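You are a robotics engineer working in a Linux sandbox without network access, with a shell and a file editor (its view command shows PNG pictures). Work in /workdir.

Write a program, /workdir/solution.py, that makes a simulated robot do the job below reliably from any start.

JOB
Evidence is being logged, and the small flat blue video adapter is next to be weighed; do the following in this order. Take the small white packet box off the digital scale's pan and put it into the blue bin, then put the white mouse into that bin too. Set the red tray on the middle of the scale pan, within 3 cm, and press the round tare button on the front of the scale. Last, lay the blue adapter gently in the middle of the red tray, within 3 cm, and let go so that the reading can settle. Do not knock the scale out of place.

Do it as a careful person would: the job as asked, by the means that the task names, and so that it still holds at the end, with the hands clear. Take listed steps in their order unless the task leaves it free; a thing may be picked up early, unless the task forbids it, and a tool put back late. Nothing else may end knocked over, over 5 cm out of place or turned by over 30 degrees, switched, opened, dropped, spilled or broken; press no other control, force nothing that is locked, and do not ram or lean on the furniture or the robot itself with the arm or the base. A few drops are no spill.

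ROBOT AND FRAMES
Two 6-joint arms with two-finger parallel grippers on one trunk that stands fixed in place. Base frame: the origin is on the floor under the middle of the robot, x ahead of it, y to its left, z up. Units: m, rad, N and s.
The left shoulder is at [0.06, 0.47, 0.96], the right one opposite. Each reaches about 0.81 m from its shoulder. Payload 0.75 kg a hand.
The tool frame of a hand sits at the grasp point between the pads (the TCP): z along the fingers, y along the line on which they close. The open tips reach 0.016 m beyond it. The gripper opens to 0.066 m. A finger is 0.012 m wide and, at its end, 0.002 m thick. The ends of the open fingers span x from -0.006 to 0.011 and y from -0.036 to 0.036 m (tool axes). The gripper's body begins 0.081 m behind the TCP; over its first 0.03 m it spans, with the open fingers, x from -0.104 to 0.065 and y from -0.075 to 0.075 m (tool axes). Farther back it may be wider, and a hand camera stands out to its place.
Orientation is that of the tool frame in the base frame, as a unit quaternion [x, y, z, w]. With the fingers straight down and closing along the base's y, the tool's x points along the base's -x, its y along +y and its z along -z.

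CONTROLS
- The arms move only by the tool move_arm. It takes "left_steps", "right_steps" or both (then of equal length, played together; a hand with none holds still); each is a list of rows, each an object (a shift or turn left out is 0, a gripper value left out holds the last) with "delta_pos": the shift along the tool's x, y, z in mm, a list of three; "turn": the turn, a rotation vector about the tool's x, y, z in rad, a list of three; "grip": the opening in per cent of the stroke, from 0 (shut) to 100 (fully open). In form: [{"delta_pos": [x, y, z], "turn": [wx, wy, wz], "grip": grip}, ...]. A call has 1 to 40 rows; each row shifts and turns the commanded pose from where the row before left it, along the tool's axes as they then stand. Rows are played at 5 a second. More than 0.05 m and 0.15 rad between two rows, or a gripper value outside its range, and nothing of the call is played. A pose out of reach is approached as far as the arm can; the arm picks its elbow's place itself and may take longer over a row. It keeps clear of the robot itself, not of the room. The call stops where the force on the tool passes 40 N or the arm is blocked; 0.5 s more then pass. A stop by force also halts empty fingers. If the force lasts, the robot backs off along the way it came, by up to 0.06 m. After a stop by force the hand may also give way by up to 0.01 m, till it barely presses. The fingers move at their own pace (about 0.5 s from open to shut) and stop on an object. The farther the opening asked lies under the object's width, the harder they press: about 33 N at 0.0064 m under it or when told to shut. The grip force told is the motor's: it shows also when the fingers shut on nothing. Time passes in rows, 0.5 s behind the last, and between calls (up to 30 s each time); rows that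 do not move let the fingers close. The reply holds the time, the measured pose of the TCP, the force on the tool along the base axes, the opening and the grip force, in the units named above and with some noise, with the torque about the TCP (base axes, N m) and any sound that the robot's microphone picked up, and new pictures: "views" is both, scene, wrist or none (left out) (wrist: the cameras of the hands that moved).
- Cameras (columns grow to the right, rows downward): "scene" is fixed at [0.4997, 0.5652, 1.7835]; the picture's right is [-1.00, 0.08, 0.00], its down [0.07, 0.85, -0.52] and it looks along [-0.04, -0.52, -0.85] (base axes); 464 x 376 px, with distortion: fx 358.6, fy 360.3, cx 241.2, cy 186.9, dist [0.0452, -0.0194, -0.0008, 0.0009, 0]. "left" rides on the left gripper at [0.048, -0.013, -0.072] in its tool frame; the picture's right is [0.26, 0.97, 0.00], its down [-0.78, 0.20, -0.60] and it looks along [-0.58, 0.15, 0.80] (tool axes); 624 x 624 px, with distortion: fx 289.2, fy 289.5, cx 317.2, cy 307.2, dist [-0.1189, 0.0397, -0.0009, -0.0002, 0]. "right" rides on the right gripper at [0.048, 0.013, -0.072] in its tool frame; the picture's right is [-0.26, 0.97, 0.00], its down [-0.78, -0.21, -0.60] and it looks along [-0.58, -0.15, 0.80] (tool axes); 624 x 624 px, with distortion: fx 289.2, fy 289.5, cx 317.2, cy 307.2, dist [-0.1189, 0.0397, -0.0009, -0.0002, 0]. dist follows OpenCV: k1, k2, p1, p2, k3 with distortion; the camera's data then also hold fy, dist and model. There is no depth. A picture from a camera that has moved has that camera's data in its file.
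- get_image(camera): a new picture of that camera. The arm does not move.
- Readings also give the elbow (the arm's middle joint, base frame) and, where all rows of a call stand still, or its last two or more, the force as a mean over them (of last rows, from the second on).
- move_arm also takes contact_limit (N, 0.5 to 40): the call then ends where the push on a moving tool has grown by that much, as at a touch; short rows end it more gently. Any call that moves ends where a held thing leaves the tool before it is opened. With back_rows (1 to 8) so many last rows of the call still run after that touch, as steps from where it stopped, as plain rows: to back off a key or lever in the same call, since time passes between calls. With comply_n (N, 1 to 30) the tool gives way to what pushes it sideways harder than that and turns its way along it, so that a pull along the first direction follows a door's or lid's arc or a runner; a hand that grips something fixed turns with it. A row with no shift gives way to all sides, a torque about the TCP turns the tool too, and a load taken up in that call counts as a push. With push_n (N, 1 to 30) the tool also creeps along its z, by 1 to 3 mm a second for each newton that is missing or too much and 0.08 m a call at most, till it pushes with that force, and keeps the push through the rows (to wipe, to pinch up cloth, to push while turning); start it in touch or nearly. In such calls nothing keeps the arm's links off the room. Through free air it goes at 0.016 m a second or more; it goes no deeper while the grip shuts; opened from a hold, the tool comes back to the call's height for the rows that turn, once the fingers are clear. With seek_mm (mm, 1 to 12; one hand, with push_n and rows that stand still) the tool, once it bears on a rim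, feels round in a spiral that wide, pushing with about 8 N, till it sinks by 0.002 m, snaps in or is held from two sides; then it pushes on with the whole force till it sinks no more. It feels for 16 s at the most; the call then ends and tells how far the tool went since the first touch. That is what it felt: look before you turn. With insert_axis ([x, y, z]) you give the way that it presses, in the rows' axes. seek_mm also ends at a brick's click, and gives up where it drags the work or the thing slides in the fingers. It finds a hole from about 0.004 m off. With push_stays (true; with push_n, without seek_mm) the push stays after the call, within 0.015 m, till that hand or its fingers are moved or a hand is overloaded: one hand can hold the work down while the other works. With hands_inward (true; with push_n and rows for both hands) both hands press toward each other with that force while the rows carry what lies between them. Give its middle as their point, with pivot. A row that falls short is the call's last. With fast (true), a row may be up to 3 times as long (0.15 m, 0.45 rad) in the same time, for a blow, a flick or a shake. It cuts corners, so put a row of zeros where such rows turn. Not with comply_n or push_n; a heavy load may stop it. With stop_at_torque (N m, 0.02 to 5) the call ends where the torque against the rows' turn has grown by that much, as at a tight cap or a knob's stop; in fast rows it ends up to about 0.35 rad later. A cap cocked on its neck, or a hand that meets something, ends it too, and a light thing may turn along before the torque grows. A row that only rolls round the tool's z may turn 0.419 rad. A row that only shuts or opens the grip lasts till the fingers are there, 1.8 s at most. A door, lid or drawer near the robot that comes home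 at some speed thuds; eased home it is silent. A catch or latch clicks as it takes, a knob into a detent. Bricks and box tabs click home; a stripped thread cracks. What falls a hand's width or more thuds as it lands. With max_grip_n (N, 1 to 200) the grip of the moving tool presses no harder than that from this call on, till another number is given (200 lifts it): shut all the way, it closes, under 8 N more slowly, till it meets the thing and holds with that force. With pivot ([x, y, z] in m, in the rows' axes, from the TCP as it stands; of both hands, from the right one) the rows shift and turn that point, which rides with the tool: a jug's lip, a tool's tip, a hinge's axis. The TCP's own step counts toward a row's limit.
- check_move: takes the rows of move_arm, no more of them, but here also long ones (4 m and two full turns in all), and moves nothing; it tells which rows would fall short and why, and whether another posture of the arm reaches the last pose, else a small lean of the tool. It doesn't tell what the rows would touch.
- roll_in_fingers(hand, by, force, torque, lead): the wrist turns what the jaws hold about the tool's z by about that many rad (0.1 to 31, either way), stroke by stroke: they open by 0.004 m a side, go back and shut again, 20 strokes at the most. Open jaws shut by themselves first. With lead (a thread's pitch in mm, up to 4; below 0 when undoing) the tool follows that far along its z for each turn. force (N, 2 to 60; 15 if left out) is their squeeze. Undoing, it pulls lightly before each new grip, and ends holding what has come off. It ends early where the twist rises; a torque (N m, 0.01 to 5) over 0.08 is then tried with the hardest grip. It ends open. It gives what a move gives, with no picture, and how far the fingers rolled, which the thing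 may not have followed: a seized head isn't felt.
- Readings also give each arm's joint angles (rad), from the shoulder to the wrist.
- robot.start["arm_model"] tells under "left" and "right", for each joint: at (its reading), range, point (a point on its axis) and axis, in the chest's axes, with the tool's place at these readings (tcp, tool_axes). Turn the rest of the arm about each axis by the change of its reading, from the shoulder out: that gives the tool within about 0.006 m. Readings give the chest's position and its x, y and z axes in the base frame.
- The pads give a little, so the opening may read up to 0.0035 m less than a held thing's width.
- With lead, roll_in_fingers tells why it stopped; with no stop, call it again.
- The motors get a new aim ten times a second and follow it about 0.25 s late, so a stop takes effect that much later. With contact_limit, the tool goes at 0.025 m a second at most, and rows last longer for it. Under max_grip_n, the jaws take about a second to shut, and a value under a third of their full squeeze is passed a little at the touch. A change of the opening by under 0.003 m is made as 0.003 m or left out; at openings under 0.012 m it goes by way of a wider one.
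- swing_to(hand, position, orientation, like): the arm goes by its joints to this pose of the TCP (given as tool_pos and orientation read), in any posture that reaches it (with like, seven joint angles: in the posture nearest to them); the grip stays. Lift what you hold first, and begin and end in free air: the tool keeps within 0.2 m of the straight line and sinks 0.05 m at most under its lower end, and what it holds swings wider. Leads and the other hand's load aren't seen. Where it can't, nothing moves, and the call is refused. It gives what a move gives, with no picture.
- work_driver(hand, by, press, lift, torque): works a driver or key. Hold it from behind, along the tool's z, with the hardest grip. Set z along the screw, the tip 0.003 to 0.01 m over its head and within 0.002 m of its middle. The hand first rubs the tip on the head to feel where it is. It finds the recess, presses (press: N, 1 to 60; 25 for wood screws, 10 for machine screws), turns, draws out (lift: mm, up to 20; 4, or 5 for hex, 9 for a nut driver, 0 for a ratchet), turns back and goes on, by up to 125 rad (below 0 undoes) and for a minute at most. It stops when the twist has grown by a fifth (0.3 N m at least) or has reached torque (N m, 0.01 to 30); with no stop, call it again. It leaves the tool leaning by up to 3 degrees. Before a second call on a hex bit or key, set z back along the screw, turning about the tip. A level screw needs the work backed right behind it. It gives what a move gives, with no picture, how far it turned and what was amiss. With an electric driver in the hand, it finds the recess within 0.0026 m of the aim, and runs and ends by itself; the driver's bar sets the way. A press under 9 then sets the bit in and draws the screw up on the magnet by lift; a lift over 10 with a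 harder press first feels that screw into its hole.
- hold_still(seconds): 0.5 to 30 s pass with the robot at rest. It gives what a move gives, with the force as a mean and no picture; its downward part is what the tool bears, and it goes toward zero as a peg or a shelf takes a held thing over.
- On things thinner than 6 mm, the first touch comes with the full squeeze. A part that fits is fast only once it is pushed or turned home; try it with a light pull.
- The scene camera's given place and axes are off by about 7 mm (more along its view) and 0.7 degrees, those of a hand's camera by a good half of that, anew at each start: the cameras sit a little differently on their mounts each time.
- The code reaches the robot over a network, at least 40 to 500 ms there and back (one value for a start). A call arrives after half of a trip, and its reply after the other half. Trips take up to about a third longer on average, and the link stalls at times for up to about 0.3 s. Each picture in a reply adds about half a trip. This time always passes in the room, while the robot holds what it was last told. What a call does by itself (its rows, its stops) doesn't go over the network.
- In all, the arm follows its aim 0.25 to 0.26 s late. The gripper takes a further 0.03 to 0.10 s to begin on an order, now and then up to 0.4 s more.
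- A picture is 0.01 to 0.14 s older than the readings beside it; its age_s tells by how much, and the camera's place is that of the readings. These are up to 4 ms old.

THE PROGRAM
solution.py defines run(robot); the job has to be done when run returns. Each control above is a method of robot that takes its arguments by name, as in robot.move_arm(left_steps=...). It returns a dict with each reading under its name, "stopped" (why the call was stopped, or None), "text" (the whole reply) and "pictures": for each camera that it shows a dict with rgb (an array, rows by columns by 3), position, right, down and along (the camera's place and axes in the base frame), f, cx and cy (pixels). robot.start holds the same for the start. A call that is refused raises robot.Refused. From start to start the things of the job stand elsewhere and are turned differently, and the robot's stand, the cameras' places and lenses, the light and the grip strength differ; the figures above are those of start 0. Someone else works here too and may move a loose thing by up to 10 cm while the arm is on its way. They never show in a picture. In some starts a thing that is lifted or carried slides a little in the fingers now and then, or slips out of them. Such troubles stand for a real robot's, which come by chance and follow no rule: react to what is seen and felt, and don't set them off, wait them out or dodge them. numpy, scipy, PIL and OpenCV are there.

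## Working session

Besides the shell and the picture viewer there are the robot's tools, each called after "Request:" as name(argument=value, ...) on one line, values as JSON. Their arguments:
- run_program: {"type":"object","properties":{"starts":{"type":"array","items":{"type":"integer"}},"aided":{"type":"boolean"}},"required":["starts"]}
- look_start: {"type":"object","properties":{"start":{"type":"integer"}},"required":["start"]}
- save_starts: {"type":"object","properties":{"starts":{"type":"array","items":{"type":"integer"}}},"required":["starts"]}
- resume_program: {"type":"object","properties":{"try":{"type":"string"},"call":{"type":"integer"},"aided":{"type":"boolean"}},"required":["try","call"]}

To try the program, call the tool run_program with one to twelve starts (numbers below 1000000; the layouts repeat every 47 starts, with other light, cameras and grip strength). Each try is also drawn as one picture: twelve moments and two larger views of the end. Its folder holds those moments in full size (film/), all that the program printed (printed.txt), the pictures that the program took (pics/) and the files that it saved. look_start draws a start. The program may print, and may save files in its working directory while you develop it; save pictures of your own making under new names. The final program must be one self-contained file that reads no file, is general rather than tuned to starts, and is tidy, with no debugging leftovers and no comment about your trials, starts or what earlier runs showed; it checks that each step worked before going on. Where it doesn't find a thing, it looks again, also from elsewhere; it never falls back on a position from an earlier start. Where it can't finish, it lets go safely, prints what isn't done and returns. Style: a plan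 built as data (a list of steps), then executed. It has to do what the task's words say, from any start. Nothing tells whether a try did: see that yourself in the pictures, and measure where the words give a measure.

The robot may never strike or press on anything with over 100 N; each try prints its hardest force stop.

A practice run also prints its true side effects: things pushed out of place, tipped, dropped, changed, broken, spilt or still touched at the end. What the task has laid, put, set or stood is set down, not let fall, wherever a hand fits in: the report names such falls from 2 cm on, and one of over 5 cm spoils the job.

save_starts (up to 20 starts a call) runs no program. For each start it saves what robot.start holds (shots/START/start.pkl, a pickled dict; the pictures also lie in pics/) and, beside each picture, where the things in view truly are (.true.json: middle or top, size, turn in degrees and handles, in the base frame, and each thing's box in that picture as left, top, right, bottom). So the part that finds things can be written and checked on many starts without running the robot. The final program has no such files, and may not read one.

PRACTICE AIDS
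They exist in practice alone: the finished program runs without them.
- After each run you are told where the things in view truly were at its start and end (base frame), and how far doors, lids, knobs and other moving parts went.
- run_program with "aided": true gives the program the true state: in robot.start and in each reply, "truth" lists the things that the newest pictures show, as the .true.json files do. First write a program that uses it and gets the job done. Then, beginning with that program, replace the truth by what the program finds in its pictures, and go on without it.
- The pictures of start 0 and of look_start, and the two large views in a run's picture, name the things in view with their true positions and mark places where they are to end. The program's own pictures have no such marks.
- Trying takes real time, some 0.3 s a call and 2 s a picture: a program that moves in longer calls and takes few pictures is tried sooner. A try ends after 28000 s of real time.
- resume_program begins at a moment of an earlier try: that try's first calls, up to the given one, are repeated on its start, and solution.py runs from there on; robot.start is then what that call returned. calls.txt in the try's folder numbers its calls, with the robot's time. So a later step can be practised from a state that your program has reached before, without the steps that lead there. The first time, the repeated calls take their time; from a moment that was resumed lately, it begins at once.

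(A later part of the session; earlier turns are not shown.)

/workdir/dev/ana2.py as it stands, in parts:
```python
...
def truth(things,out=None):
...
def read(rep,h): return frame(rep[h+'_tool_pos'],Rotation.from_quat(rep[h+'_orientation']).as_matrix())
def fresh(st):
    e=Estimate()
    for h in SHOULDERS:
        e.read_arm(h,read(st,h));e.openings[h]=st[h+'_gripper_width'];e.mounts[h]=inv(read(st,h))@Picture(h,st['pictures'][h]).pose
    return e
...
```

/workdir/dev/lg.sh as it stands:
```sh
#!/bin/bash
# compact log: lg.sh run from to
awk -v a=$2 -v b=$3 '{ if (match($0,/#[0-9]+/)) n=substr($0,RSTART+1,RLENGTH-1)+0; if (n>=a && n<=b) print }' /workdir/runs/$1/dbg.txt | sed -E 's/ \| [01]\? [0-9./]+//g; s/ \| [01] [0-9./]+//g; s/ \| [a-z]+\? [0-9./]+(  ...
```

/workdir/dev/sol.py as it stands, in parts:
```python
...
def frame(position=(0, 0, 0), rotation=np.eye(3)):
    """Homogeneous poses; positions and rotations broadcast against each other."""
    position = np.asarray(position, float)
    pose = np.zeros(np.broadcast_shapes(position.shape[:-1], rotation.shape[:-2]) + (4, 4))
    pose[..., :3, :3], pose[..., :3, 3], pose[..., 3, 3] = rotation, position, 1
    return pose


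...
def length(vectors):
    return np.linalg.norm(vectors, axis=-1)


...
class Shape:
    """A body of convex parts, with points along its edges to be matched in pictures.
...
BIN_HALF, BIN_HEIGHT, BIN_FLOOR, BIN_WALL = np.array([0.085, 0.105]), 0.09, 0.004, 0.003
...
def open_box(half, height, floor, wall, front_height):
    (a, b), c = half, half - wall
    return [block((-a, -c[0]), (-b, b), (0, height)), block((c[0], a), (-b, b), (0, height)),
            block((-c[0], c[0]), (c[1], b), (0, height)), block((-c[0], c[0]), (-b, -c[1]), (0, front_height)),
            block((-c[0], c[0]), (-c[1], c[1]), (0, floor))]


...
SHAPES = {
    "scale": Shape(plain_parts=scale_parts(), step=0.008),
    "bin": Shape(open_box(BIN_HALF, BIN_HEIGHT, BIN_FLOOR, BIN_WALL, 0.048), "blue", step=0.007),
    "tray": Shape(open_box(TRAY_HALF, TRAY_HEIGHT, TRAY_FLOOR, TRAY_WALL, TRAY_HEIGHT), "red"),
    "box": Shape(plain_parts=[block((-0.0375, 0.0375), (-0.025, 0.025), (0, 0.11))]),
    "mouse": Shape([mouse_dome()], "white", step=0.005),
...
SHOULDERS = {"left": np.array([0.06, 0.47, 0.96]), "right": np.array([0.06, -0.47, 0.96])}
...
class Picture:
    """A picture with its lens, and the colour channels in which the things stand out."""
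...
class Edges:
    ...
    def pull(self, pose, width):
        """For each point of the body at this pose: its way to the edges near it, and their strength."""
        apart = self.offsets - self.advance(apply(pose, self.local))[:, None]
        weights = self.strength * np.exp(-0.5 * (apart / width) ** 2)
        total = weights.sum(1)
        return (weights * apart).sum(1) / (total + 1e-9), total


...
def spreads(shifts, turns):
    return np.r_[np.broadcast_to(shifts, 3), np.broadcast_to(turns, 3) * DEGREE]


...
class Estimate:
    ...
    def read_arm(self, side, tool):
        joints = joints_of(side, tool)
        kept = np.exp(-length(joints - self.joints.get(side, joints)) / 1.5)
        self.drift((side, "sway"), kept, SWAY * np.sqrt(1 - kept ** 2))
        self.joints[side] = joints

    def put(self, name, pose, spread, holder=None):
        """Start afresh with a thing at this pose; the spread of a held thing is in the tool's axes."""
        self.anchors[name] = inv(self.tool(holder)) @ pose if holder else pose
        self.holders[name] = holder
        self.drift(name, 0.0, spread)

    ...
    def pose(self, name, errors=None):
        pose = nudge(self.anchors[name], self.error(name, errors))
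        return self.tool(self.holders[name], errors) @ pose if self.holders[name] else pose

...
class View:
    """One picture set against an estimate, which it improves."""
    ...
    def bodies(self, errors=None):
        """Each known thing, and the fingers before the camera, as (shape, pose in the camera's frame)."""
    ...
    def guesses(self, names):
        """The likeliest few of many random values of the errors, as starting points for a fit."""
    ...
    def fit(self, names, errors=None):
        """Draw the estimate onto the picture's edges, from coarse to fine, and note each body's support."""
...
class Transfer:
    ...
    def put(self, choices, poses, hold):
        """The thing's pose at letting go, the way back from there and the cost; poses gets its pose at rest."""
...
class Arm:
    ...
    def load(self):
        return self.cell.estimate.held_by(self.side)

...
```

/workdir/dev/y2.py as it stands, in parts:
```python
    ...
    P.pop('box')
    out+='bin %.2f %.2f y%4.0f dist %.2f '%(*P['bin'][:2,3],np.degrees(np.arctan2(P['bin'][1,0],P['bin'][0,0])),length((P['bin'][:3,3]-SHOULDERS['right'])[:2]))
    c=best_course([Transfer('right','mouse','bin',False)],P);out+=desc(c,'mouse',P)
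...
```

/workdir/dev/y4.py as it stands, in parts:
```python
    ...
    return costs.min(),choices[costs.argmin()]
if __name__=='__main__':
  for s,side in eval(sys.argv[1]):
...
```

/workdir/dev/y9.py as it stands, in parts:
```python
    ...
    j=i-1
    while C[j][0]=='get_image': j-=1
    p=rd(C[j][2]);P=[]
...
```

```bash
cd /workdir/dev; python3 -c "
import pickle;C=pickle.load(open('../runs/013_start6/calls.pkl','rb'))
for i in (121,122,123): print(i,C[i][2]['t'],C[i][2]['stopped'],[k for k in C[i][2] if not k.startswith(('left','right'))]);print([l for l in C[i][2]['text'].split('\n') if not l.startswith(('left','truth','chest'))])
"; sed -n 121,124p ../runs/013_start6/calls.txt | cut -c1-200
```

```text
121 538.5 None ['stopped', 'text', 't', 'chest position', 'chest axes', 'stops so far', 'truth', 'pictures']
['t: 538.5', 'right_tool_pos: [0.3315, -0.1246, 0.99]', 'right_orientation: [-0.495, 0.823, -0.138, -0.24]', 'right_ft_force: [-5.0, -6.4, -9.2]', 'right_torque: [0.34, -0.37, 0.06]', 'right_gripper_width: 0.002', 'right_grasp_force: 23.7', 'right_joint angles: [0.935, 0.735, 0.0, 0.784, -0.084, 2.182, -0.176]', 'right_elbow: [0.2052, -0.273, 1.143]', 'right hand out of reach, approached as far as the arm can: row 35 (row 35: joint 5 at its end (1 is at the shoulder); short by 0.012 m and 0.035 rad)', "right joints allow a turn about the tool's z of: [3.142, -2.793]", 'stops so far: 1, the hardest at 40 N']
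122 539.8 None ['stopped', 'text', 't', 'chest position', 'chest axes', 'stops so far', 'truth', 'pictures']
['t: 539.8', 'right_tool_pos: [0.3307, -0.1213, 0.9834]', 'right_orientation: [-0.47, 0.837, -0.133, -0.248]', 'right_ft_force: [-0.6, -1.7, -6.2]', 'right_torque: [0.11, -0.22, 0.03]', 'right_gripper_width: 0.002', 'right_grasp_force: 23.4', 'right_joint angles: [0.929, 0.757, 0.0, 0.766, -0.051, 2.189, -0.113]', 'right_elbow: [0.2089, -0.2699, 1.137]', 'right hand out of reach, approached as far as the arm can: row 3 (row 3: joint 5 at its end (1 is at the shoulder); short by 0.009 m and 0.017 rad)', "right joints allow a turn about the tool's z of: [3.142, -2.793]", 'stops so far: 1, the hardest at 40 N']
123 548.4 None ['stopped', 'text', 't', 'chest position', 'chest axes', 'stops so far', 'truth', 'pictures']
['t: 548.4', 'right_tool_pos: [0.2798, -0.0473, 1.0047]', 'right_orientation: [-0.008, 0.969, 0.007, -0.248]', 'right_ft_force: [-15.2, -18.9, -8.4]', 'right_torque: [0.21, -0.38, -0.18]', 'right_gripper_width: 0.002', 'right_grasp_force: 24.0', 'right_joint angles: [0.927, 0.635, 0.0, 0.888, 0.424, 1.897, 0.99]', 'right_elbow: [0.1961, -0.289, 1.166]', "right joints allow a turn about the tool's z of: [1.92, -4.014]", 'stops so far: 1, the hardest at 40 N']
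121 538.5 s move_arm
122 539.8 s move_arm
123 548.4 s move_arm
124 551.5 s move_arm
```

```bash
cd /workdir/dev; python3 - <<'E'
import pickle,glob,collections,re
seen=collections.Counter()
for r in sorted(glob.glob('../runs/01[0-3]*')):
    try: C=pickle.load(open(r+'/calls.pkl','rb'))
    except: continue
    for i,(k,kw,rep) in enumerate(C[1:],1):
        for l in rep['text'].split('\n'):
            if l.startswith(('left ','right ')) and 'joints allow' not in l: print(r[8:],i,len(kw.get('left_steps') or kw.get('right_steps') or []),l[:160])
E
cd ..; bash dev/lg.sh 013_start30 0 40 200 | grep -v "^ #" | head -24
```

```text
013_start6 121 40 right hand out of reach, approached as far as the arm can: row 35 (row 35: joint 5 at its end (1 is at the shoulder); short by 0.012 m and 0.035 rad)
013_start6 122 40 right hand out of reach, approached as far as the arm can: row 3 (row 3: joint 5 at its end (1 is at the shoulder); short by 0.009 m and 0.017 rad)
013_start6 141 21 right hand out of reach, approached as far as the arm can: row 16 (row 16: joint 5 at its end (1 is at the shoulder); short by 0.015 m and 0.105 rad)
013_start6 142 39 right hand out of reach, approached as far as the arm can: row 1 (row 1: joint 5 at its end (1 is at the shoulder); short by 0.006 m and 0.052 rad)
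013_start6 143 40 right hand out of reach, approached as far as the arm can: row 1 (row 1: joint 5 at its end (1 is at the shoulder); short by 0.005 m and 0.07 rad)
013_start6 144 40 right hand out of reach, approached as far as the arm can: row 16 (row 16: joint 5 at its end (1 is at the shoulder); short by 0.011 m and 0.035 rad)
013_start6 146 3 right hand out of reach, approached as far as the arm can: row 2 (row 2: the arm is stretched; short by 0.009 m and 0.017 rad)
013_start6 147 34 right hand out of reach, approached as far as the arm can: row 29 (row 29: the arm is stretched; short by 0.024 m and 0.087 rad)
013_start6 150 37 right hand out of reach, approached as far as the arm can: row 24 (row 24: joint 6 at its end (1 is at the shoulder); short by 0.006 m and 0.087 rad)
013_start6 153 11 right hand out of reach, approached as far as the arm can: row 1 (row 1: joint 6 at its end (1 is at the shoulder); short by 0.009 m and 0.087 rad)
013_start6 155 5 right hand out of reach, approached as far as the arm can: row 1 (row 1: joint 6 at its end (1 is at the shoulder); short by 0.011 m and 0.07 rad)
013_start6 156 10 right hand out of reach, approached as far as the arm can: row 1 (row 1: joint 6 at its end (1 is at the shoulder); short by 0.006 m and 0.105 rad)
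013_start6 158 5 right hand out of reach, approached as far as the arm can: row 1 (row 1: joint 6 at its end (1 is at the shoulder); short by 0.01 m and 0.052 rad)
#0 look scene ['scale', 'box'] 3.6s | sca 0.99/1.0 (0 -11 0 y0) | box 0.99/1.0 (-0 -9 -0 y-1)
#3 look scene [] 0.3s | sca 0.98/1.0 (-1 -10 0 y0) | box 0.97/1.0 (-1 -9 -0 y-1)
#4 look right ['bin', 'tray', 'mouse'] 9.3s | bin 0.93/0.5 (16 -1 -0 y179) | tra 1.00/1.0 (11 -1 0 y-1) | mou 0.82/0.8 (374 -185 1 y-8)
#5 look left ['adapter'] 2.1s | sca 0.99/0.4 (1 -6 0 y-0) | ada 0.91/1.0 (-1 -6 -0 y-2)
#7 look right ['bin'] 3.9s | bin 1.00/0.9 (13 -4 -0 y-1) | mou 0.82/0.4 (374 -184 1 y-6)
plan r:box>bin r:mouse>bin cost 4342.8 tilt 70 target [ 0.625 -0.064 0.861] lean 7 7.9s
plan l:box>bin r:mouse>bin cost 34.2 tilt 57 target [ 0.607 -0.056 0.847] lean 1 23.8s
plan r:box>scale l:box>bin r:mouse>bin cost 4351.2 tilt 70 target [0.485 0.164 0.948] lean 4 16.0s
plan l:box>scale r:box>bin r:mouse>bin cost 32.0 tilt 25 target [0.452 0.118 0.946] lean 1 47.6s
#10 look left ['box'] 1.2s | sca 0.96/0.5 (1 -2 0 y0) | box 0.98/0.6 (1 -1 0 y-0) | bin 0.91/0.3 (7 -2 -0 y-1) | mou 0.70/0.4 (368 -182 1 y-6) | 0! 0.15/1.0
#13 look left ['box'] 1.9s | sca 0.96/0.5 (1 -1 -0 y0) | box 0.97/0.7 (2 -1 0 y-1) | bin 0.98/0.3 (7 -2 -0 y-1) | 0! 0.09/1.0
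#18 look left [] 0.4s | sca 0.94/0.3 (1 -1 0 y0) | box 1.00/0.7 (2 -1 1 y-1 t0/0) | bin 1.00/0.3 (7 -3 -0 y-1)
plan l:box>bin r:mouse>bin cost 28.1 tilt 90 target [ 0.601 -0.055 0.848] lean 1 18.5s
#21 look left ['bin'] 0.8s | box 1.00/0.7 (4 0 2 y-1 t1/1)
#22 look scene ['bin'] 0.9s | sca 0.98/0.8 (1 -1 0 y0) | box 0.96/0.9 (2 -1 2 y-1 t1/1) | bin 0.92/0.7 (2 -3 -0 y0) | tra 0.99/0.8 (2 -2 0 y-0) | ada 1.00/1.0 (-2 -1 -0 y-2)
#26 look left ['bin'] 0.4s | box 1.00/0.5 (2 -2 1 y-1 t2/2) | bin 0.85/0.3 (1 -1 -0 y0)
#31 look left ['box'] 1.2s | box 1.00/0.3 (2 -1 -0 y-1) | bin 0.98/0.4 (1 -2 -0 y0) | mou 0.74/0.4 (366 -183 1 y-7) | 1! 0.16/1.0
SETBACK no hand gets the mouse there
SETBACK no hand gets the mouse there
SETBACK no hand gets the mouse there
SETBACK no hand gets the mouse there
SETBACK no hand gets the mouse there
SETBACK no hand gets the mouse there
SETBACK no hand gets the mouse there
```

```bash
cd /workdir; python3 -c "
import cv2,numpy as np
a=[cv2.imread('runs/013_start30/v%03d.jpg'%i) for i in (4,7)]
cv2.imwrite('/tmp/a.jpg',np.hstack(a))"
```

```text
(no output)
```

View /tmp/a.jpg

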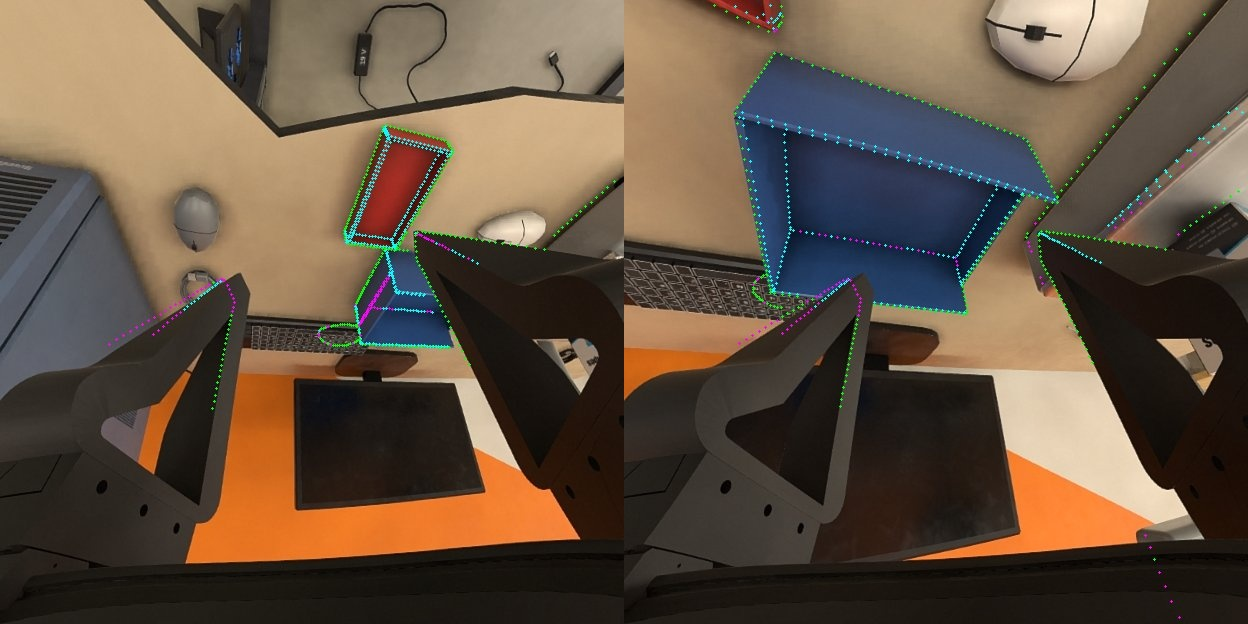

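```bash
cd /workdir; grep look runs/013_start30/dbg.txt | sed -E 's/ \| [a-z]+[?!]? [0-9./]+( \([^)]*\))?//g' | cut -c1-120; python3 -c "
import cv2,numpy as np
a=[cv2.imread('runs/013_start30/v%03d.jpg'%i) for i in (5,13)]
cv2.imwrite('/tmp/a.jpg',np.hstack(a))"; for r in runs/013*; do echo $r $(grep -c "| [01]! " $r/dbg.txt) $(grep -c "| [01]? " $r/dbg.txt) $(grep -c "| [01] " $r/dbg.txt); done
```

```text
#0 look scene ['scale', 'box'] 3.6s
#3 look scene [] 0.3s
#4 look right ['bin', 'tray', 'mouse'] 9.3s | 0? 0.41/1.0 | 1 1.00/1.0
#5 look left ['adapter'] 2.1s | 0 0.99/1.0 | 1 0.65/1.0
#7 look right ['bin'] 3.9s | 0? 0.50/1.0 | 1 1.00/1.0
#10 look left ['box'] 1.2s | 0! 0.15/1.0 | 1 1.00/1.0
#13 look left ['box'] 1.9s | 0! 0.09/1.0 | 1 1.00/1.0
#18 look left [] 0.4s | 0? 0.29/0.7 | 1? 1.00/0.4
#21 look left ['bin'] 0.8s | 0? 0.78/0.7 | 1? 0.16/0.4
#22 look scene ['bin'] 0.9s
#26 look left ['bin'] 0.4s | 0? 0.85/0.7 | 1? 0.18/0.4
#31 look left ['box'] 1.2s | 0 0.83/1.0 | 1! 0.16/1.0
runs/013_start10 11 26 29
runs/013_start11 1 17 20
runs/013_start12 3 13 17
runs/013_start14 3 13 18
runs/013_start15 2 13 19
runs/013_start16 3 12 17
runs/013_start17 5 18 22
runs/013_start26 2 21 23
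runs/013_start30 3 5 6
runs/013_start45 2 19 24
runs/013_start6 1 11 22
runs/013_start9 1 15 18
```

View /tmp/a.jpg

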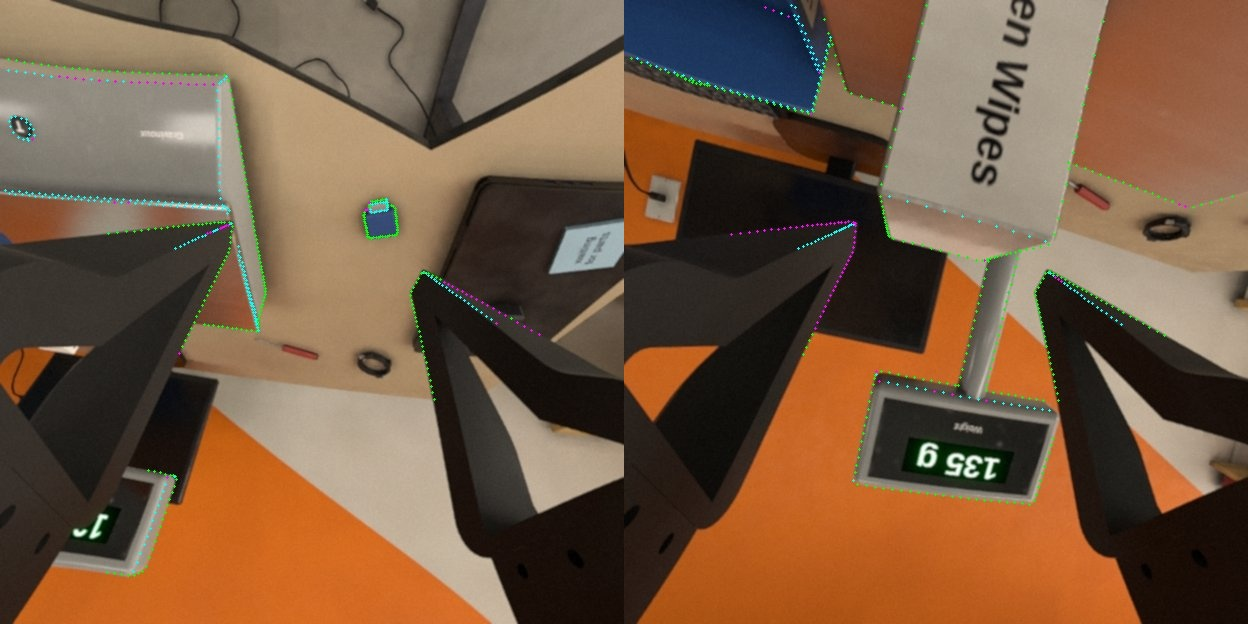

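```bash
cd /workdir; cat > dev/sb.sh <<'E'
#!/bin/bash
# sb.sh run pattern before after : log around the first matching setbacks
sed -E 's/ \| [01][?!]? [0-9./]+//g; s/ \| [a-z]+\? [0-9./]+( \([^)]*\))?//g; s/  +/ /g; s/\(the readings are.*//; s/, ([-0-9])/,\1/g; s/the force on the tool passed its limit at//' /workdir/runs/$1/dbg.txt | grep -m${5:-1} -B$3 -A$4 "$2" | cut -c1-190
E
for x in "013_start45 SETBACK.*stopped 16 3" "013_start9 SETBACK.*stopped 12 3" "013_start11 SETBACK.*stopped 5 2" "013_start14 SETBACK.*stopped 5 2" "013_start10 SETBACK.*bin 5 9"; do echo == $x; bash dev/sb.sh $x; done
```

```text
== 013_start45 SETBACK.*stopped 16 3
plan l:box>scale r:box>bin r:mouse>bin cost 40.7 tilt 32 target [0.506 0.159 0.947] lean 3 49.2s
 #35 t204 l n4 to [0.513 0.203 1.097] err [-0. 1.4 -4.5] 1.2 F[-23.7,5.2,-8.2] w66.0
#36 look left ['box'] 0.7s | box 1.00/0.9 (2 2 0 y-1) | bin 0.96/0.4 (5 -1 -0 y-0) | tra 0.96/0.3 (3 0 0 y-0) | mou 1.00/0.4 (1 -2 1 y179)
 #37 t208 l n1 to [0.511 0.203 1.097] err [-0.5 1.3 -2.1] 0.4 F[19.0,-3.2,9.9] w66.0
 #38 t210 l n3 to [0.515 0.188 1.07 ] err [-1.6 -1.2 -0.9] 0.9 F[6.4,-0.5,8.4] w66.0
#39 look left ['box'] 0.6s | box 1.00/0.9 (2 2 0 y-1) | bin 0.93/0.3 (4 -1 -0 y-0) | tra 0.85/0.2 (3 1 0 y0) | mou 0.96/0.2 (1 -3 1 y179)
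 #40 t214 l n1 to [0.514 0.184 1.064] err [0.3 0.4 4.5] 0.6 F[11.6,-3.1,8.5] w66.0
 #41 t223 l n9 to [0.508 0.172 1.04 ] err [ 1.1 -1.6 -5. ] 0.6 F[14.8,-4.0,6.0] w66.0
 #42 grip 0 -> 49.1 force 13.4
 #43 t230 l n5 to [0.516 0.186 1.065] err [-1.9 -1.2 -2. ] 0.5 F[1.4,0.4,2.8] w49.1
#44 look left [] 0.5s | box 1.00/0.9 (1 2 -1 y-2 t1/1) | bin 0.97/0.3 (4 -1 0 y-0)
plan l:box>bin r:mouse>bin cost 38.9 tilt 90 target [0.656 0.009 0.851] lean 5 19.7s
 #45 STOP ['stopped in row 12 (left hand):  40 N 
 #48 STOP ['stopped in row 5 (left hand):  40 N 
 #49 STOP ['stopped in row 22 (left hand):  40 N 
 #50 STOP ['stopped in row 14 (left hand):  40 N 
SETBACK the left arm was stopped
plan l:box>bin r:mouse>bin cost 35.4 tilt 90 target [0.665 0.012 0.854] lean 6 17.6s
 #51 STOP ['stopped in row 5 (left hand):  40 N 
 #52 STOP ['stopped in row 6 (left hand):  40 N 
== 013_start9 SETBACK.*stopped 12 3
 #10 t60 r n15 to [0.452 0.028 1.088] err [-1.9 2.6 -3.7] 0.3 F[7.6,19.2,6.2] w66.0
#11 look right ['box'] 1.1s | sca 0.99/0.4 (9 -11 -0 y-0) | box 1.00/0.8 (8 -10 -0 y-1) | bin 1.00/0.4 (7 -13 0 y-1)
 #12 t64 r n1 to [0.452 0.031 1.088] err [ 0.2 -1.3 1.8] 0.8 F[-5.3,-12.0,-0.9] w66.0
 #13 t65 r n3 to [0.471 0.03 1.065] err [ 1.1 -0.8 2.7] 0.5 F[-6.1,-11.0,0.1] w66.0
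#14 look right ['box'] 1.0s | sca 0.99/0.4 (9 -11 -0 y-0) | box 1.00/0.7 (9 -11 0 y-1) | bin 1.00/0.4 (7 -14 0 y-1)
 #15 t68 r n1 to [0.476 0.03 1.059] err [ 0.2 -1. 0.7] 0.1 F[-14.1,-30.1,-7.3] w66.0
 #16 t74 r n8 to [0.493 0.03 1.037] err [-0.3 1.5 -3. ] 0.2 F[-13.5,-31.0,-4.9] w66.0
 #17 grip 0 -> 49.1 force 12.9
 #18 STOP ['stopped in row 3 (right hand):  40 N 
 #19 STOP ['stopped in row 4 (right hand):  40 N 
 #20 STOP ['stopped in row 4 (right hand):  40 N 
 #21 STOP ['stopped in row 11 (right hand):  40 N 
SETBACK the right arm was stopped
plan r:box>bin r:mouse>bin cost 4.8 tilt 90 target [ 0.681 -0.262 0.851] lean 3 6.7s
 #22 STOP ['stopped in row 19 (right hand):  40 N 
 #25 t114 r n26 to [ 0.67 -0.283 1.051] err [ 3.1 -0.3 3.2] 0.7 F[-19.1,-2.5,-2.5] w49.1
== 013_start11 SETBACK.*stopped 5 2
 #97 t334 r n1 to [0.446 0.108 1.08 ] err [ -4.3 -2.1 -12.2] 2.2 F[-19.9,-28.3,-13.2] w2.1
 #98 t336 r n1 to [0.446 0.108 1.08 ] err [ -0.5 -1.1 -11.2] 1.1 F[-5.1,-7.0,-2.9] w2.1
 #99 t337 r n1 to [0.446 0.108 1.08 ] err [ 0.4 -1.7 -11.4] 2.1 F[-7.2,-9.9,-1.7] w2.1
 #100 STOP ['stopped in row 4 (right hand):  40 N 
 #101 t340 r n1 to [0.44 0.112 1.083] err [ 1.5 -0.6 -1. ] 0.6 F[6.5,7.0,7.9] w2.1
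SETBACK the right arm was stopped
plan r:tray>scale cost 4.7 tilt 90 target [0.512 0.153 0.95 ] lean 3 1.9s
 #102 t344 r n2 to [0.448 0.109 1.08 ] err [ 0.1 -1.9 -2.8] 0.6 F[-19.2,-24.8,-10.9] w2.1
== 013_start14 SETBACK.*stopped 5 2
#72 look scene ['scale'] 0.7s | sca 0.95/0.9 (-3 3 -0 y0) | box 0.95/1.0 (0 5 0 y0) | bin 0.93/0.9 (-1 3 -0 y-0) | tra 0.97/0.8 (-3 4 -1 y-1 t2/2) | mou 0.96/1.0 (-2 3 1 y-0) | ada 1.00/0.8 
 #73 t220 r n1 to [0.434 0.066 1.085] err [ 0.2 -3.8 -8.3] 1.3 F[5.3,6.9,8.0] w2.0
 #74 t221 r n1 to [0.434 0.066 1.085] err [ -0.9 -2.5 -10.3] 1.8 F[0.1,-1.9,3.6] w2.0
 #75 STOP ['stopped in row 4 (right hand):  40 N 
 #76 t224 r n1 to [0.431 0.067 1.081] err [-0.8 -1.3 5.8] 0.2 F[6.4,8.4,5.9] w2.0
SETBACK the right arm was stopped
plan r:tray>scale cost 1.8 tilt 90 target [0.506 0.111 0.948] lean 2 2.2s
 #77 t228 r n2 to [0.436 0.066 1.085] err [ 1.1 -2.2 0.4] 0.3 F[-20.1,-24.8,-13.2] w2.0
== 013_start10 SETBACK.*bin 5 9
#52 look scene ['bin'] 1.5s | sca 0.95/0.9 (-1 0 0 y0) | box 0.99/0.9 (2 -0 -0 y1) | tra 0.98/0.9 (2 -3 1 y-1) | mou 1.00/0.3 (3 -0 3 y-1 t9/7) | ada 1.00/0.6 (-2 1 -0 y2)
 #53 t182 r n1 to [ 0.626 -0.247 0.981] err [ 1.5 -1.2 -2.8] 0.2 F[1.9,0.7,-3.0] w60.6
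 #54 t184 r n5 to [ 0.639 -0.242 0.931] err [-1.3 1.2 1.9] 0.5 F[9.1,3.7,4.2] w60.6
 #55 t186 r n4 to [ 0.639 -0.242 0.891] err [-2.7 0.1 -0.2] 0.1 F[6.5,2.9,5.1] w60.6
#56 look right ['bin'] 0.7s | box 1.00/0.2 (2 -0 -0 y1) | mou 0.82/1.0 (1 -2 2 y-1 t10/7) | bin! 0.01/0.2 (2 -0 -0 y0)
SETBACK the bin is not where it was
 #58 t197 r n21 to [ 0.502 -0.259 1.109] err [-3.2 1.4 0.8] 0.7 F[-4.5,-3.8,-9.6] w60.4
#59 look right ['bin'] 1.2s | box 1.00/1.0 (3 -0 -0 y0) | tra 0.92/0.3 (2 -2 1 y-0) | mou 0.81/1.0 (1 -2 3 y-0 t14/12) | bin 0.89/0.3 (2 -1 -0 y1)
 #60 t202 r n13 to [ 0.31 -0.38 1.12] err [-2.7 -0.8 -3.4] 1.0 F[10.1,5.0,5.9] w60.4
 #61 t207 l n20 to [ 0.54 -0.017 1.032] err [ 2.5 2.4 -2.1] 0.6 F[-18.9,15.1,-5.3] w66.0
#62 look left ['box'] 1.7s | box 1.00/0.6 (2 1 -0 y0) | tra 1.00/0.6 (1 -2 1 y-0) | bin 0.97/0.6 (1 -0 -0 y1)
 #63 t215 l n20 to [0.3 0.48 1.12] err [-1.7 -2.9 -0.9] 1.0 F[2.3,-1.7,-8.0] w66.0
plan r:mouse>bin cost 2.0 tilt 90 target [ 0.639 -0.24 0.853] lean 11 1.8s
 #65 t230 r n19 to [ 0.625 -0.246 0.982] err [-0.2 -4. -3.1] 0.4 F[-10.5,-3.4,-1.3] w60.4
#66 look right ['bin'] 0.9s | box 1.00/0.3 (1 1 -0 y0) | mou 0.81/1.0 (-1 -1 3 y-1 t10/10) | bin 0.98/0.4 (1 -0 -0 y1)
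```

```bash
cd /workdir; bash dev/sb.sh 013_start17 SETBACK.*bin 1 0 2; grep -h "! " runs/013*/dbg.txt | grep -oE "^#[0-9]+ look [a-z]+|[a-z]{3}! [0-9./-]+ \([^)]*\)" | grep -B1 "!" | grep -v "^--" | paste -sd' ' | sed 's/#/\n#/g' | grep "!" | cut -c1-120; python3 -c "
import cv2,numpy as np
a=[cv2.imread('runs/013_start10/v%03d.jpg'%i) for i in (56,59)]
cv2.imwrite('/tmp/a.jpg',np.hstack(a))"
```

```text
#50 look right ['bin'] 0.8s | box 0.91/0.7 (5 1 0 y2) | bin! -0.14/0.2 (4 -3 0 y-1) | mou 0.85/0.9 (4 0 4 y1 t5/6)
SETBACK the bin is not where it was
--
#64 look right ['bin'] 1.1s | box 0.90/0.6 (5 -0 0 y1) | bin! -0.11/0.2 (4 -3 0 y-2) | mou 0.89/0.9 (4 1 4 y1 t6/6)
SETBACK the bin is not where it was
#56 look right bin! 0.01/0.2 (2 -0 -0 y0) 
#74 look right bin! -0.09/0.2 (2 -0 -0 y1) 
#91 look right bin! 0.06/0.2 (1 1 -0 y1) 
#106 look right bin! 0.16/0.2 (-0 1 -0 y1) 
#121 look right bin! -0.04/0.2 (-1 0 -0 y1) 
#149 look right tra! -0.14/0.8 (-62 49 1 y0) 
#95 look left bin! 0.00/0.5 (2 -3 -0 y-0) 
#100 look left bin! 0.00/0.5 (2 -3 -0 y-0) 
#50 look right bin! -0.14/0.2 (4 -3 0 y-1) 
#64 look right bin! -0.11/0.2 (4 -3 0 y-2) 
#148 look left tra! 0.03/0.3 (-1 -0 0 y-1) 
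#165 look left tra! 0.21/1.0 (2 -0 0 y-0)
```

View /tmp/a.jpg

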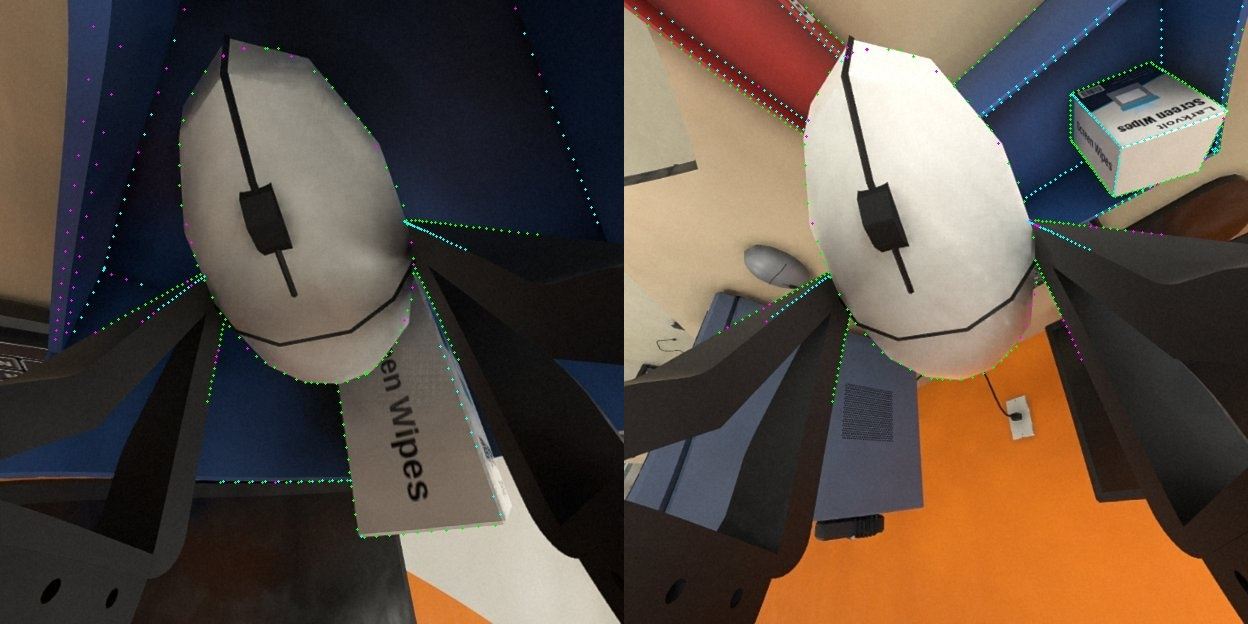

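```bash
cd /workdir; grep -H "look.*\['bin'\]" runs/013_start1[0-7]/dbg.txt | grep -v scene | grep -E "bin [0-9.]+/(0.9|1.0)" | cut -c1-50 | head -8; python3 -c "
import cv2,numpy as np
a=[cv2.imread('runs/013_start10/v007.jpg'),cv2.imread('runs/013_start17/v050.jpg')]
cv2.imwrite('/tmp/a.jpg',np.hstack(a))"
```

```text
runs/013_start10/dbg.txt:#8 look right ['bin'] 0.5
runs/013_start11/dbg.txt:#7 look right ['bin'] 1.6
runs/013_start12/dbg.txt:#7 look right ['bin'] 1.6
runs/013_start15/dbg.txt:#7 look right ['bin'] 0.7
runs/013_start17/dbg.txt:#7 look right ['bin'] 0.6[ WARN:0@0.009] global loadsave.cpp:275 findDecoder imread_('runs/013_start10/v007.jpg'): can't open/read file: check file path/integrity
Traceback (most recent call last):
  File "<string>", line 4, in <module>
    cv2.imwrite('/tmp/a.jpg',np.hstack(a))
                             ~~~~~~~~~^^^
ValueError: all the input arrays must have same number of dimensions, but the array at index 0 has 1 dimension(s) and the array at index 1 has 3 dimension(s)
```

View /tmp/a.jpg

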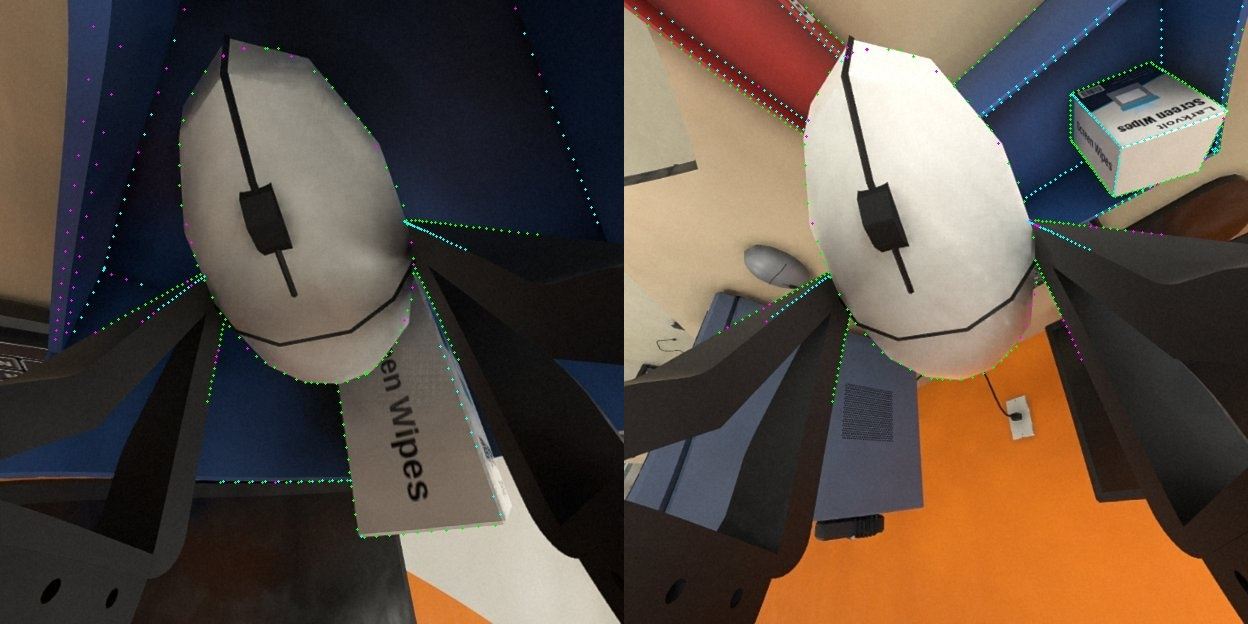

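```bash
cd /workdir; python3 -c "
import cv2,numpy as np
a=[cv2.imread('runs/013_start10/v008.jpg'),cv2.imread('runs/013_start17/v050.jpg')]
cv2.imwrite('/tmp/a.jpg',np.hstack(a))"
```

```text
(no output)
```

View /tmp/a.jpg

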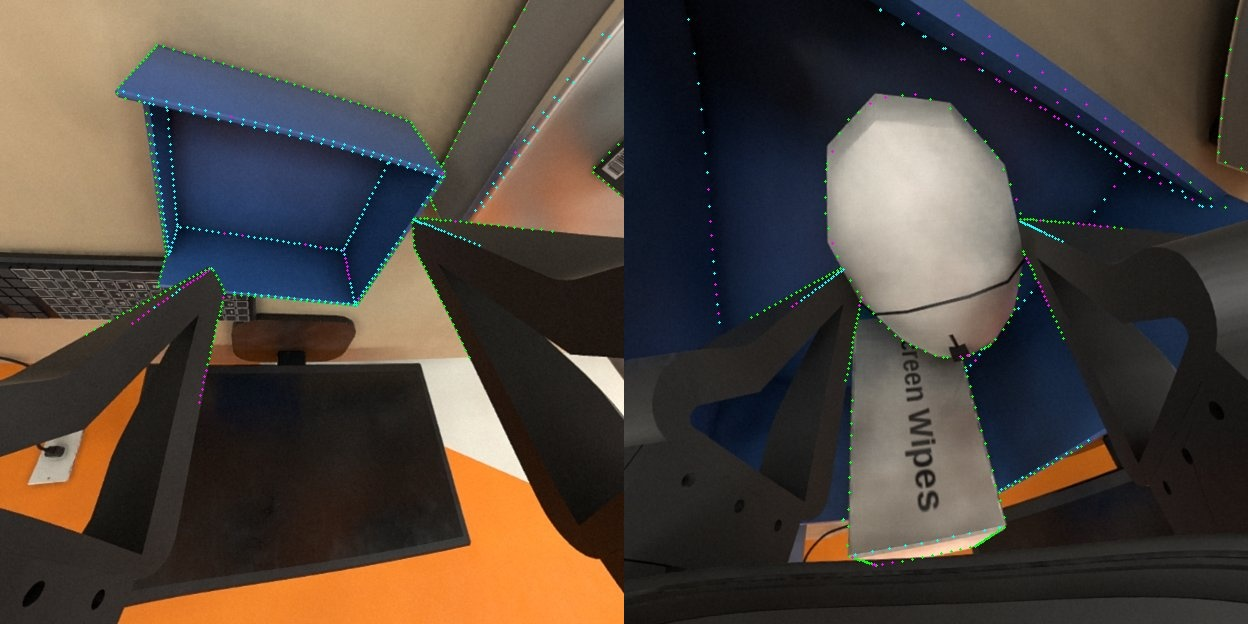

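```bash
cd /workdir/dev; cat ana2.py; python3 - <<'E'
import pickle
C=pickle.load(open('../runs/013_start10/calls.pkl','rb'))
for t in C[56][2]['truth']: print({k:v for k,v in t.items() if k!='box'})
E
```

```text
from sol import *
import sol,pickle,json,time
np.set_printoptions(precision=3,suppress=True,linewidth=200)
NAMES={'parcel scale':'scale','parts bin':'bin','reject tray':'tray','screen wipes box':'box','mouse':'mouse','video adapter':'adapter'}
def truth(things,out=None):
    out={} if out is None else out
    for t in things:
        n=NAMES.get(t['name'])
        if n is None: continue
        if n=='mouse' and abs(t['centre'][0]-0.52)<0.06 and t['yaw']==-95 and t['centre'][1]<-0.35: continue
        T=frame([*t['centre'][:2],t['foot_top_z'][0]],about(2,np.radians(t['yaw'])))
        if n=='scale': T=T@frame([0,0.02,0],about(2,np.pi/2))
        if n=='adapter': T=T@frame([0,0.006,0])
        out[n]=T
    return out
def shot(s):
    T={}
    for c in['scene','left','right']: truth(json.load(open(f'/workdir/shots/{s}/pics/000_{c}.true.json'))['things'],T)
    return pickle.load(open(f'/workdir/shots/{s}/start.pkl','rb')),T
def read(rep,h): return frame(rep[h+'_tool_pos'],Rotation.from_quat(rep[h+'_orientation']).as_matrix())
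def fresh(st):
    e=Estimate()
    for h in SHOULDERS:
        e.read_arm(h,read(st,h));e.openings[h]=st[h+'_gripper_width'];e.mounts[h]=inv(read(st,h))@Picture(h,st['pictures'][h]).pose
    return e
def draw(view,z=1,names=None):
    pic=view.picture
    im=cv2.resize(pic.rgb[...,::-1],None,fx=z,fy=z,interpolation=cv2.INTER_CUBIC);B=view.bodies()
    for n,e in view.edges(names or list(B)).items():
        e.search(4);tot=e.pull(B[n][1],1.5)[1]
        for u,f,o in zip(e.pixels,tot,e.outline): cv2.circle(im,tuple(np.round((u+.5)*z-.5).astype(int)),1,((0,255,0) if o else (255,255,0)) if f>0.2 else (255,0,255),-1)
    return im
def err(n,a,b):
    g=gap(b,a);per={'box':180,'tray':180}.get(n,360);y=(np.degrees(g[5])+per/2)%per-per/2
    return '%4.0f %4.0f %3.0f %4.0f'%(*(g[:3]*1000),y)
{'name': 'screen wipes box', 'centre': [0.68, -0.152, 0.899], 'size': [0.075, 0.05, 0.11], 'yaw': -116.0, 'tilt': 0, 'foot_top_z': [0.844, 0.954]}
{'name': 'parts bin', 'centre': [0.644, -0.196, 0.885], 'size': [0.17, 0.21, 0.09], 'yaw': -8.0, 'tilt': 0, 'foot_top_z': [0.84, 0.93]}
{'name': 'mouse', 'centre': [0.634, -0.242, 0.889], 'size': [0.062, 0.108, 0.035], 'yaw': 137.0, 'tilt': 7, 'foot_top_z': [0.864, 0.914]}
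{'name': 'reject tray', 'centre': [0.405, -0.335, 0.852], 'size': [0.16, 0.08, 0.025], 'yaw': 180.0, 'tilt': 0, 'foot_top_z': [0.84, 0.865]}
{'name': 'parcel scale pan', 'top': [0.51, 0.11, 0.945], 'size': [0.296, 0.22], 'yaw': -90.0}
{'name': 'parcel scale tare button', 'centre': [0.346, 0.05, 0.904], 'handles': [[0.346, 0.05, 0.906]], 'moves': 'slides', 'axis': [0.51, 0.0, -0.86], 'now': -0.0, 'shut_open': [0.0, 0.002]}
{'name': 'video adapter', 'centre': [0.554, 0.388, 0.848], 'size': [0.04, 0.052, 0.016], 'yaw': -40.0, 'tilt': 0, 'foot_top_z': [0.84, 0.856]}
{'name': 'keyboard', 'centre': [0.829, -0.44, 0.851], 'size': [0.44, 0.135, 0.022], 'yaw': -90.0, 'tilt': 0, 'foot_top_z': [0.84, 0.862]}
{'name': 'note pad', 'centre': [0.45, 0.7, 0.87], 'size': [0.076, 0.076, 0.006], 'yaw': -160.0, 'tilt': 0, 'foot_top_z': [0.867, 0.873]}
{'name': 'parcel scale', 'centre': [0.49, 0.11, 1.05], 'size': [0.32, 0.36, 0.42], 'yaw': -90.0, 'tilt': 0, 'foot_top_z': [0.84, 1.26]}
{'name': 'monitor', 'centre': [0.98, -0.151, 1.022], 'size': [0.5, 0.16, 0.365], 'yaw': -92.0, 'tilt': 0, 'foot_top_z': [0.84, 1.205]}
{'name': 'second near repair desk laptop lid', 'centre': [0.57, 0.67, 0.864], 'handles': [[0.562, 0.791, 0.864]], 'moves': 'turns', 'axis': [1.0, 0.07, 0.0], 'pivot': [0.579, 0.548, 0.861], 'now': -0.0, 'shut_open': [0.0, 130.0]}
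{'name': 'laptop', 'centre': [0.57, 0.67, 0.849], 'size': [0.38, 0.25, 0.018], 'yaw': -176.0, 'tilt': 0, 'foot_top_z': [0.84, 0.858]}
{'name': 'laptop power adapter', 'centre': [0.63, 0.66, 0.887], 'size': [0.12, 0.06, 0.04], 'yaw': -172.0, 'tilt': 0, 'foot_top_z': [0.867, 0.907]}
```

```bash
cd /workdir/dev; cat > y10.py <<'E'
from ana2 import *
import glob
def load(r):
    C=pickle.load(open(r+'/calls.pkl','rb'))
    for c in C:
        for p in c[2].get('pictures',{}).values(): p['rgb']=cv2.imdecode(p['rgb'],1)
    return C
if __name__=='__main__':
  items=[]
  for r in sorted(glob.glob('../runs/013*'))[:10]:
    C=load(r);e0=fresh(C[0][2]);T={};last=C[0][2]
    for i,(k,kw,rep) in enumerate(C):
        truth(rep.get('truth') or [],T)
        if k=='move_arm': last=rep
        if k!='get_image' or kw['camera']=='scene' or 'bin' not in T: continue
        h=kw['camera'];pic=Picture(h,rep['pictures'][h])
        if length(pic.pose[:3,3]-(T['bin']@frame([0,-0.1,0.05]))[:3,3])>0.2: continue
        e=copy.deepcopy(e0)
        for s in SHOULDERS: e.read_arm(s,read(last,s));e.openings[s]=last[s+'_gripper_width']
        e.put('bin',T['bin'],spreads(0.001,0.3))
        fits=[];v=View(pic,e)
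        for g in [None]+v.guesses(['bin'])+v.guesses(['bin']): fits.append(View(pic,e).fit(['bin'],g))
        b=max(fits,key=lambda f:f.merit)
        if b.seen_share['bin']>0.15: items.append((pic,e,b.estimate.errors,r,i));print(r[8:],i,'%.2f %.2f'%(b.support.get('bin',0),b.seen_share['bin']),end='; ')
  print()
  for fh,w in itertools.product((0.046,0.048,0.0495,0.051,0.053),(0.003,0.004)):
    SHAPES['bin']=Shape(open_box(BIN_HALF,BIN_HEIGHT,BIN_FLOOR,w,fh),'blue',step=0.007)
    m=0;sup=[]
    for pic,e,er,r,i in items:
        f=View(pic,e).fit(['bin'],er)
        if 'bin' in f.found_edges:
            m+=np.minimum(f.found_edges['bin'].pull(f.bodies()['bin'][1],1.0)[1],1).mean();sup.append(f.support['bin'])
    print(fh,w,'%.3f %.3f'%(m/len(items),np.mean(sup)))
E
OMP_NUM_THREADS=1 python3 y10.py
```

```text
013_start10 25 0.14 0.20; 013_start10 30 0.52 0.35; 013_start10 35 0.57 0.20; 013_start10 51 0.62 0.62; 013_start10 56 0.22 0.36; 013_start10 66 0.64 0.61; 013_start10 74 0.28 0.37; 013_start10 84 0.63 0.60; 013_start10 91 0.13 0.39; 013_start10 101 0.61 0.62; 013_start10 106 0.23 0.35; 013_start10 116 0.67 0.61; 013_start10 121 0.16 0.34; 013_start10 131 0.54 0.60; 013_start10 138 0.28 0.35; 013_start10 143 0.81 0.62; 013_start11 47 0.60 0.43; 013_start11 52 0.67 0.25; 013_start11 57 0.77 0.42; 013_start11 59 0.96 0.20; 013_start11 71 0.87 0.65; 013_start11 76 0.78 0.33; 013_start11 81 0.93 0.60; 013_start12 26 0.33 0.34; 013_start12 33 0.39 0.39; 013_start12 38 0.74 0.25; 013_start12 53 0.36 0.49; 013_start12 58 0.98 0.16; 013_start12 63 0.89 0.40; 013_start14 23 0.44 0.35; 013_start14 29 0.57 0.34; 013_start14 34 0.76 0.34; 013_start14 48 0.63 0.43; 013_start14 53 0.41 0.36; 013_start14 58 0.89 0.57; 013_start15 28 0.53 0.49; 013_start16 23 0.59 0.32; 013_start16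 28 0.75 0.35; 013_start16 33 0.75 0.30; 013_start16 45 0.76 0.61; 013_start16 50 0.49 0.38; 013_start16 55 0.93 0.61; 013_start16 60 0.57 0.35; 013_start16 65 0.39 0.23; 013_start17 22 0.33 0.27; 013_start17 27 0.61 0.41; 013_start17 32 0.70 0.27; 013_start17 45 0.85 0.69; 013_start17 50 0.43 0.37; 013_start17 59 0.86 0.68; 013_start17 64 0.48 0.37; 013_start17 74 0.86 0.68; 013_start17 79 0.52 0.37; 013_start17 84 0.86 0.70; 013_start26 52 0.58 0.48; 013_start30 26 0.52 0.53; 013_start45 56 0.24 0.51; 013_start45 61 0.66 0.51; 013_start45 70 0.95 0.47; 013_start45 90 0.35 0.50; 013_start45 97 0.87 0.22; 013_start45 103 0.67 0.51; 
0.046 0.003 0.358 0.554
0.046 0.004 0.388 0.631
0.048 0.003 0.368 0.580
0.048 0.004 0.400 0.641
0.0495 0.003 0.366 0.593
0.0495 0.004 0.401 0.645
0.051 0.003 0.360 0.617
0.051 0.004 0.391 0.642
0.053 0.003 0.359 0.624
0.053 0.004 0.381 0.631
```

```bash
cd /workdir/dev; python3 - <<'E'
s=open('y10.py').read()
s=s.replace(";print(r[8:],i,'%.2f %.2f'%(b.support.get('bin',0),b.seen_share['bin']),end='; ')","")
s=s.replace("for fh,w in itertools.product((0.046,0.048,0.0495,0.051,0.053),(0.003,0.004)):","for fh,w,g,dh in [(0.0495,0.004,0,0),(0.0495,0.005,0,0),(0.0495,0.0045,0,0),(0.0495,0.004,0.001,0),(0.0495,0.004,-0.001,0),(0.0495,0.004,0,0.001),(0.0495,0.004,0,-0.001),(0.0485,0.004,0,0),(0.0503,0.004,0,0)]:")
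s=s.replace("open_box(BIN_HALF,BIN_HEIGHT,","open_box(BIN_HALF+g,BIN_HEIGHT+dh,").replace("print(fh,w,","print(fh,w,g,dh,")
s=s.replace("  items=[]","  items=[];SHAPES['bin']=Shape(open_box(BIN_HALF,BIN_HEIGHT,BIN_FLOOR,0.004,0.0495),'blue',step=0.007)")
open('y10.py','w').write(s)
E
OMP_NUM_THREADS=1 python3 y10.py
```

```text
0.0495 0.004 0 0 0.403 0.652
0.0495 0.005 0 0 0.334 0.598
0.0495 0.0045 0 0 0.374 0.642
0.0495 0.004 0.001 0 0.406 0.651
0.0495 0.004 -0.001 0 0.402 0.654
0.0495 0.004 0 0.001 0.403 0.654
0.0495 0.004 0 -0.001 0.402 0.656
0.0485 0.004 0 0 0.404 0.650
0.0503 0.004 0 0 0.398 0.652
```

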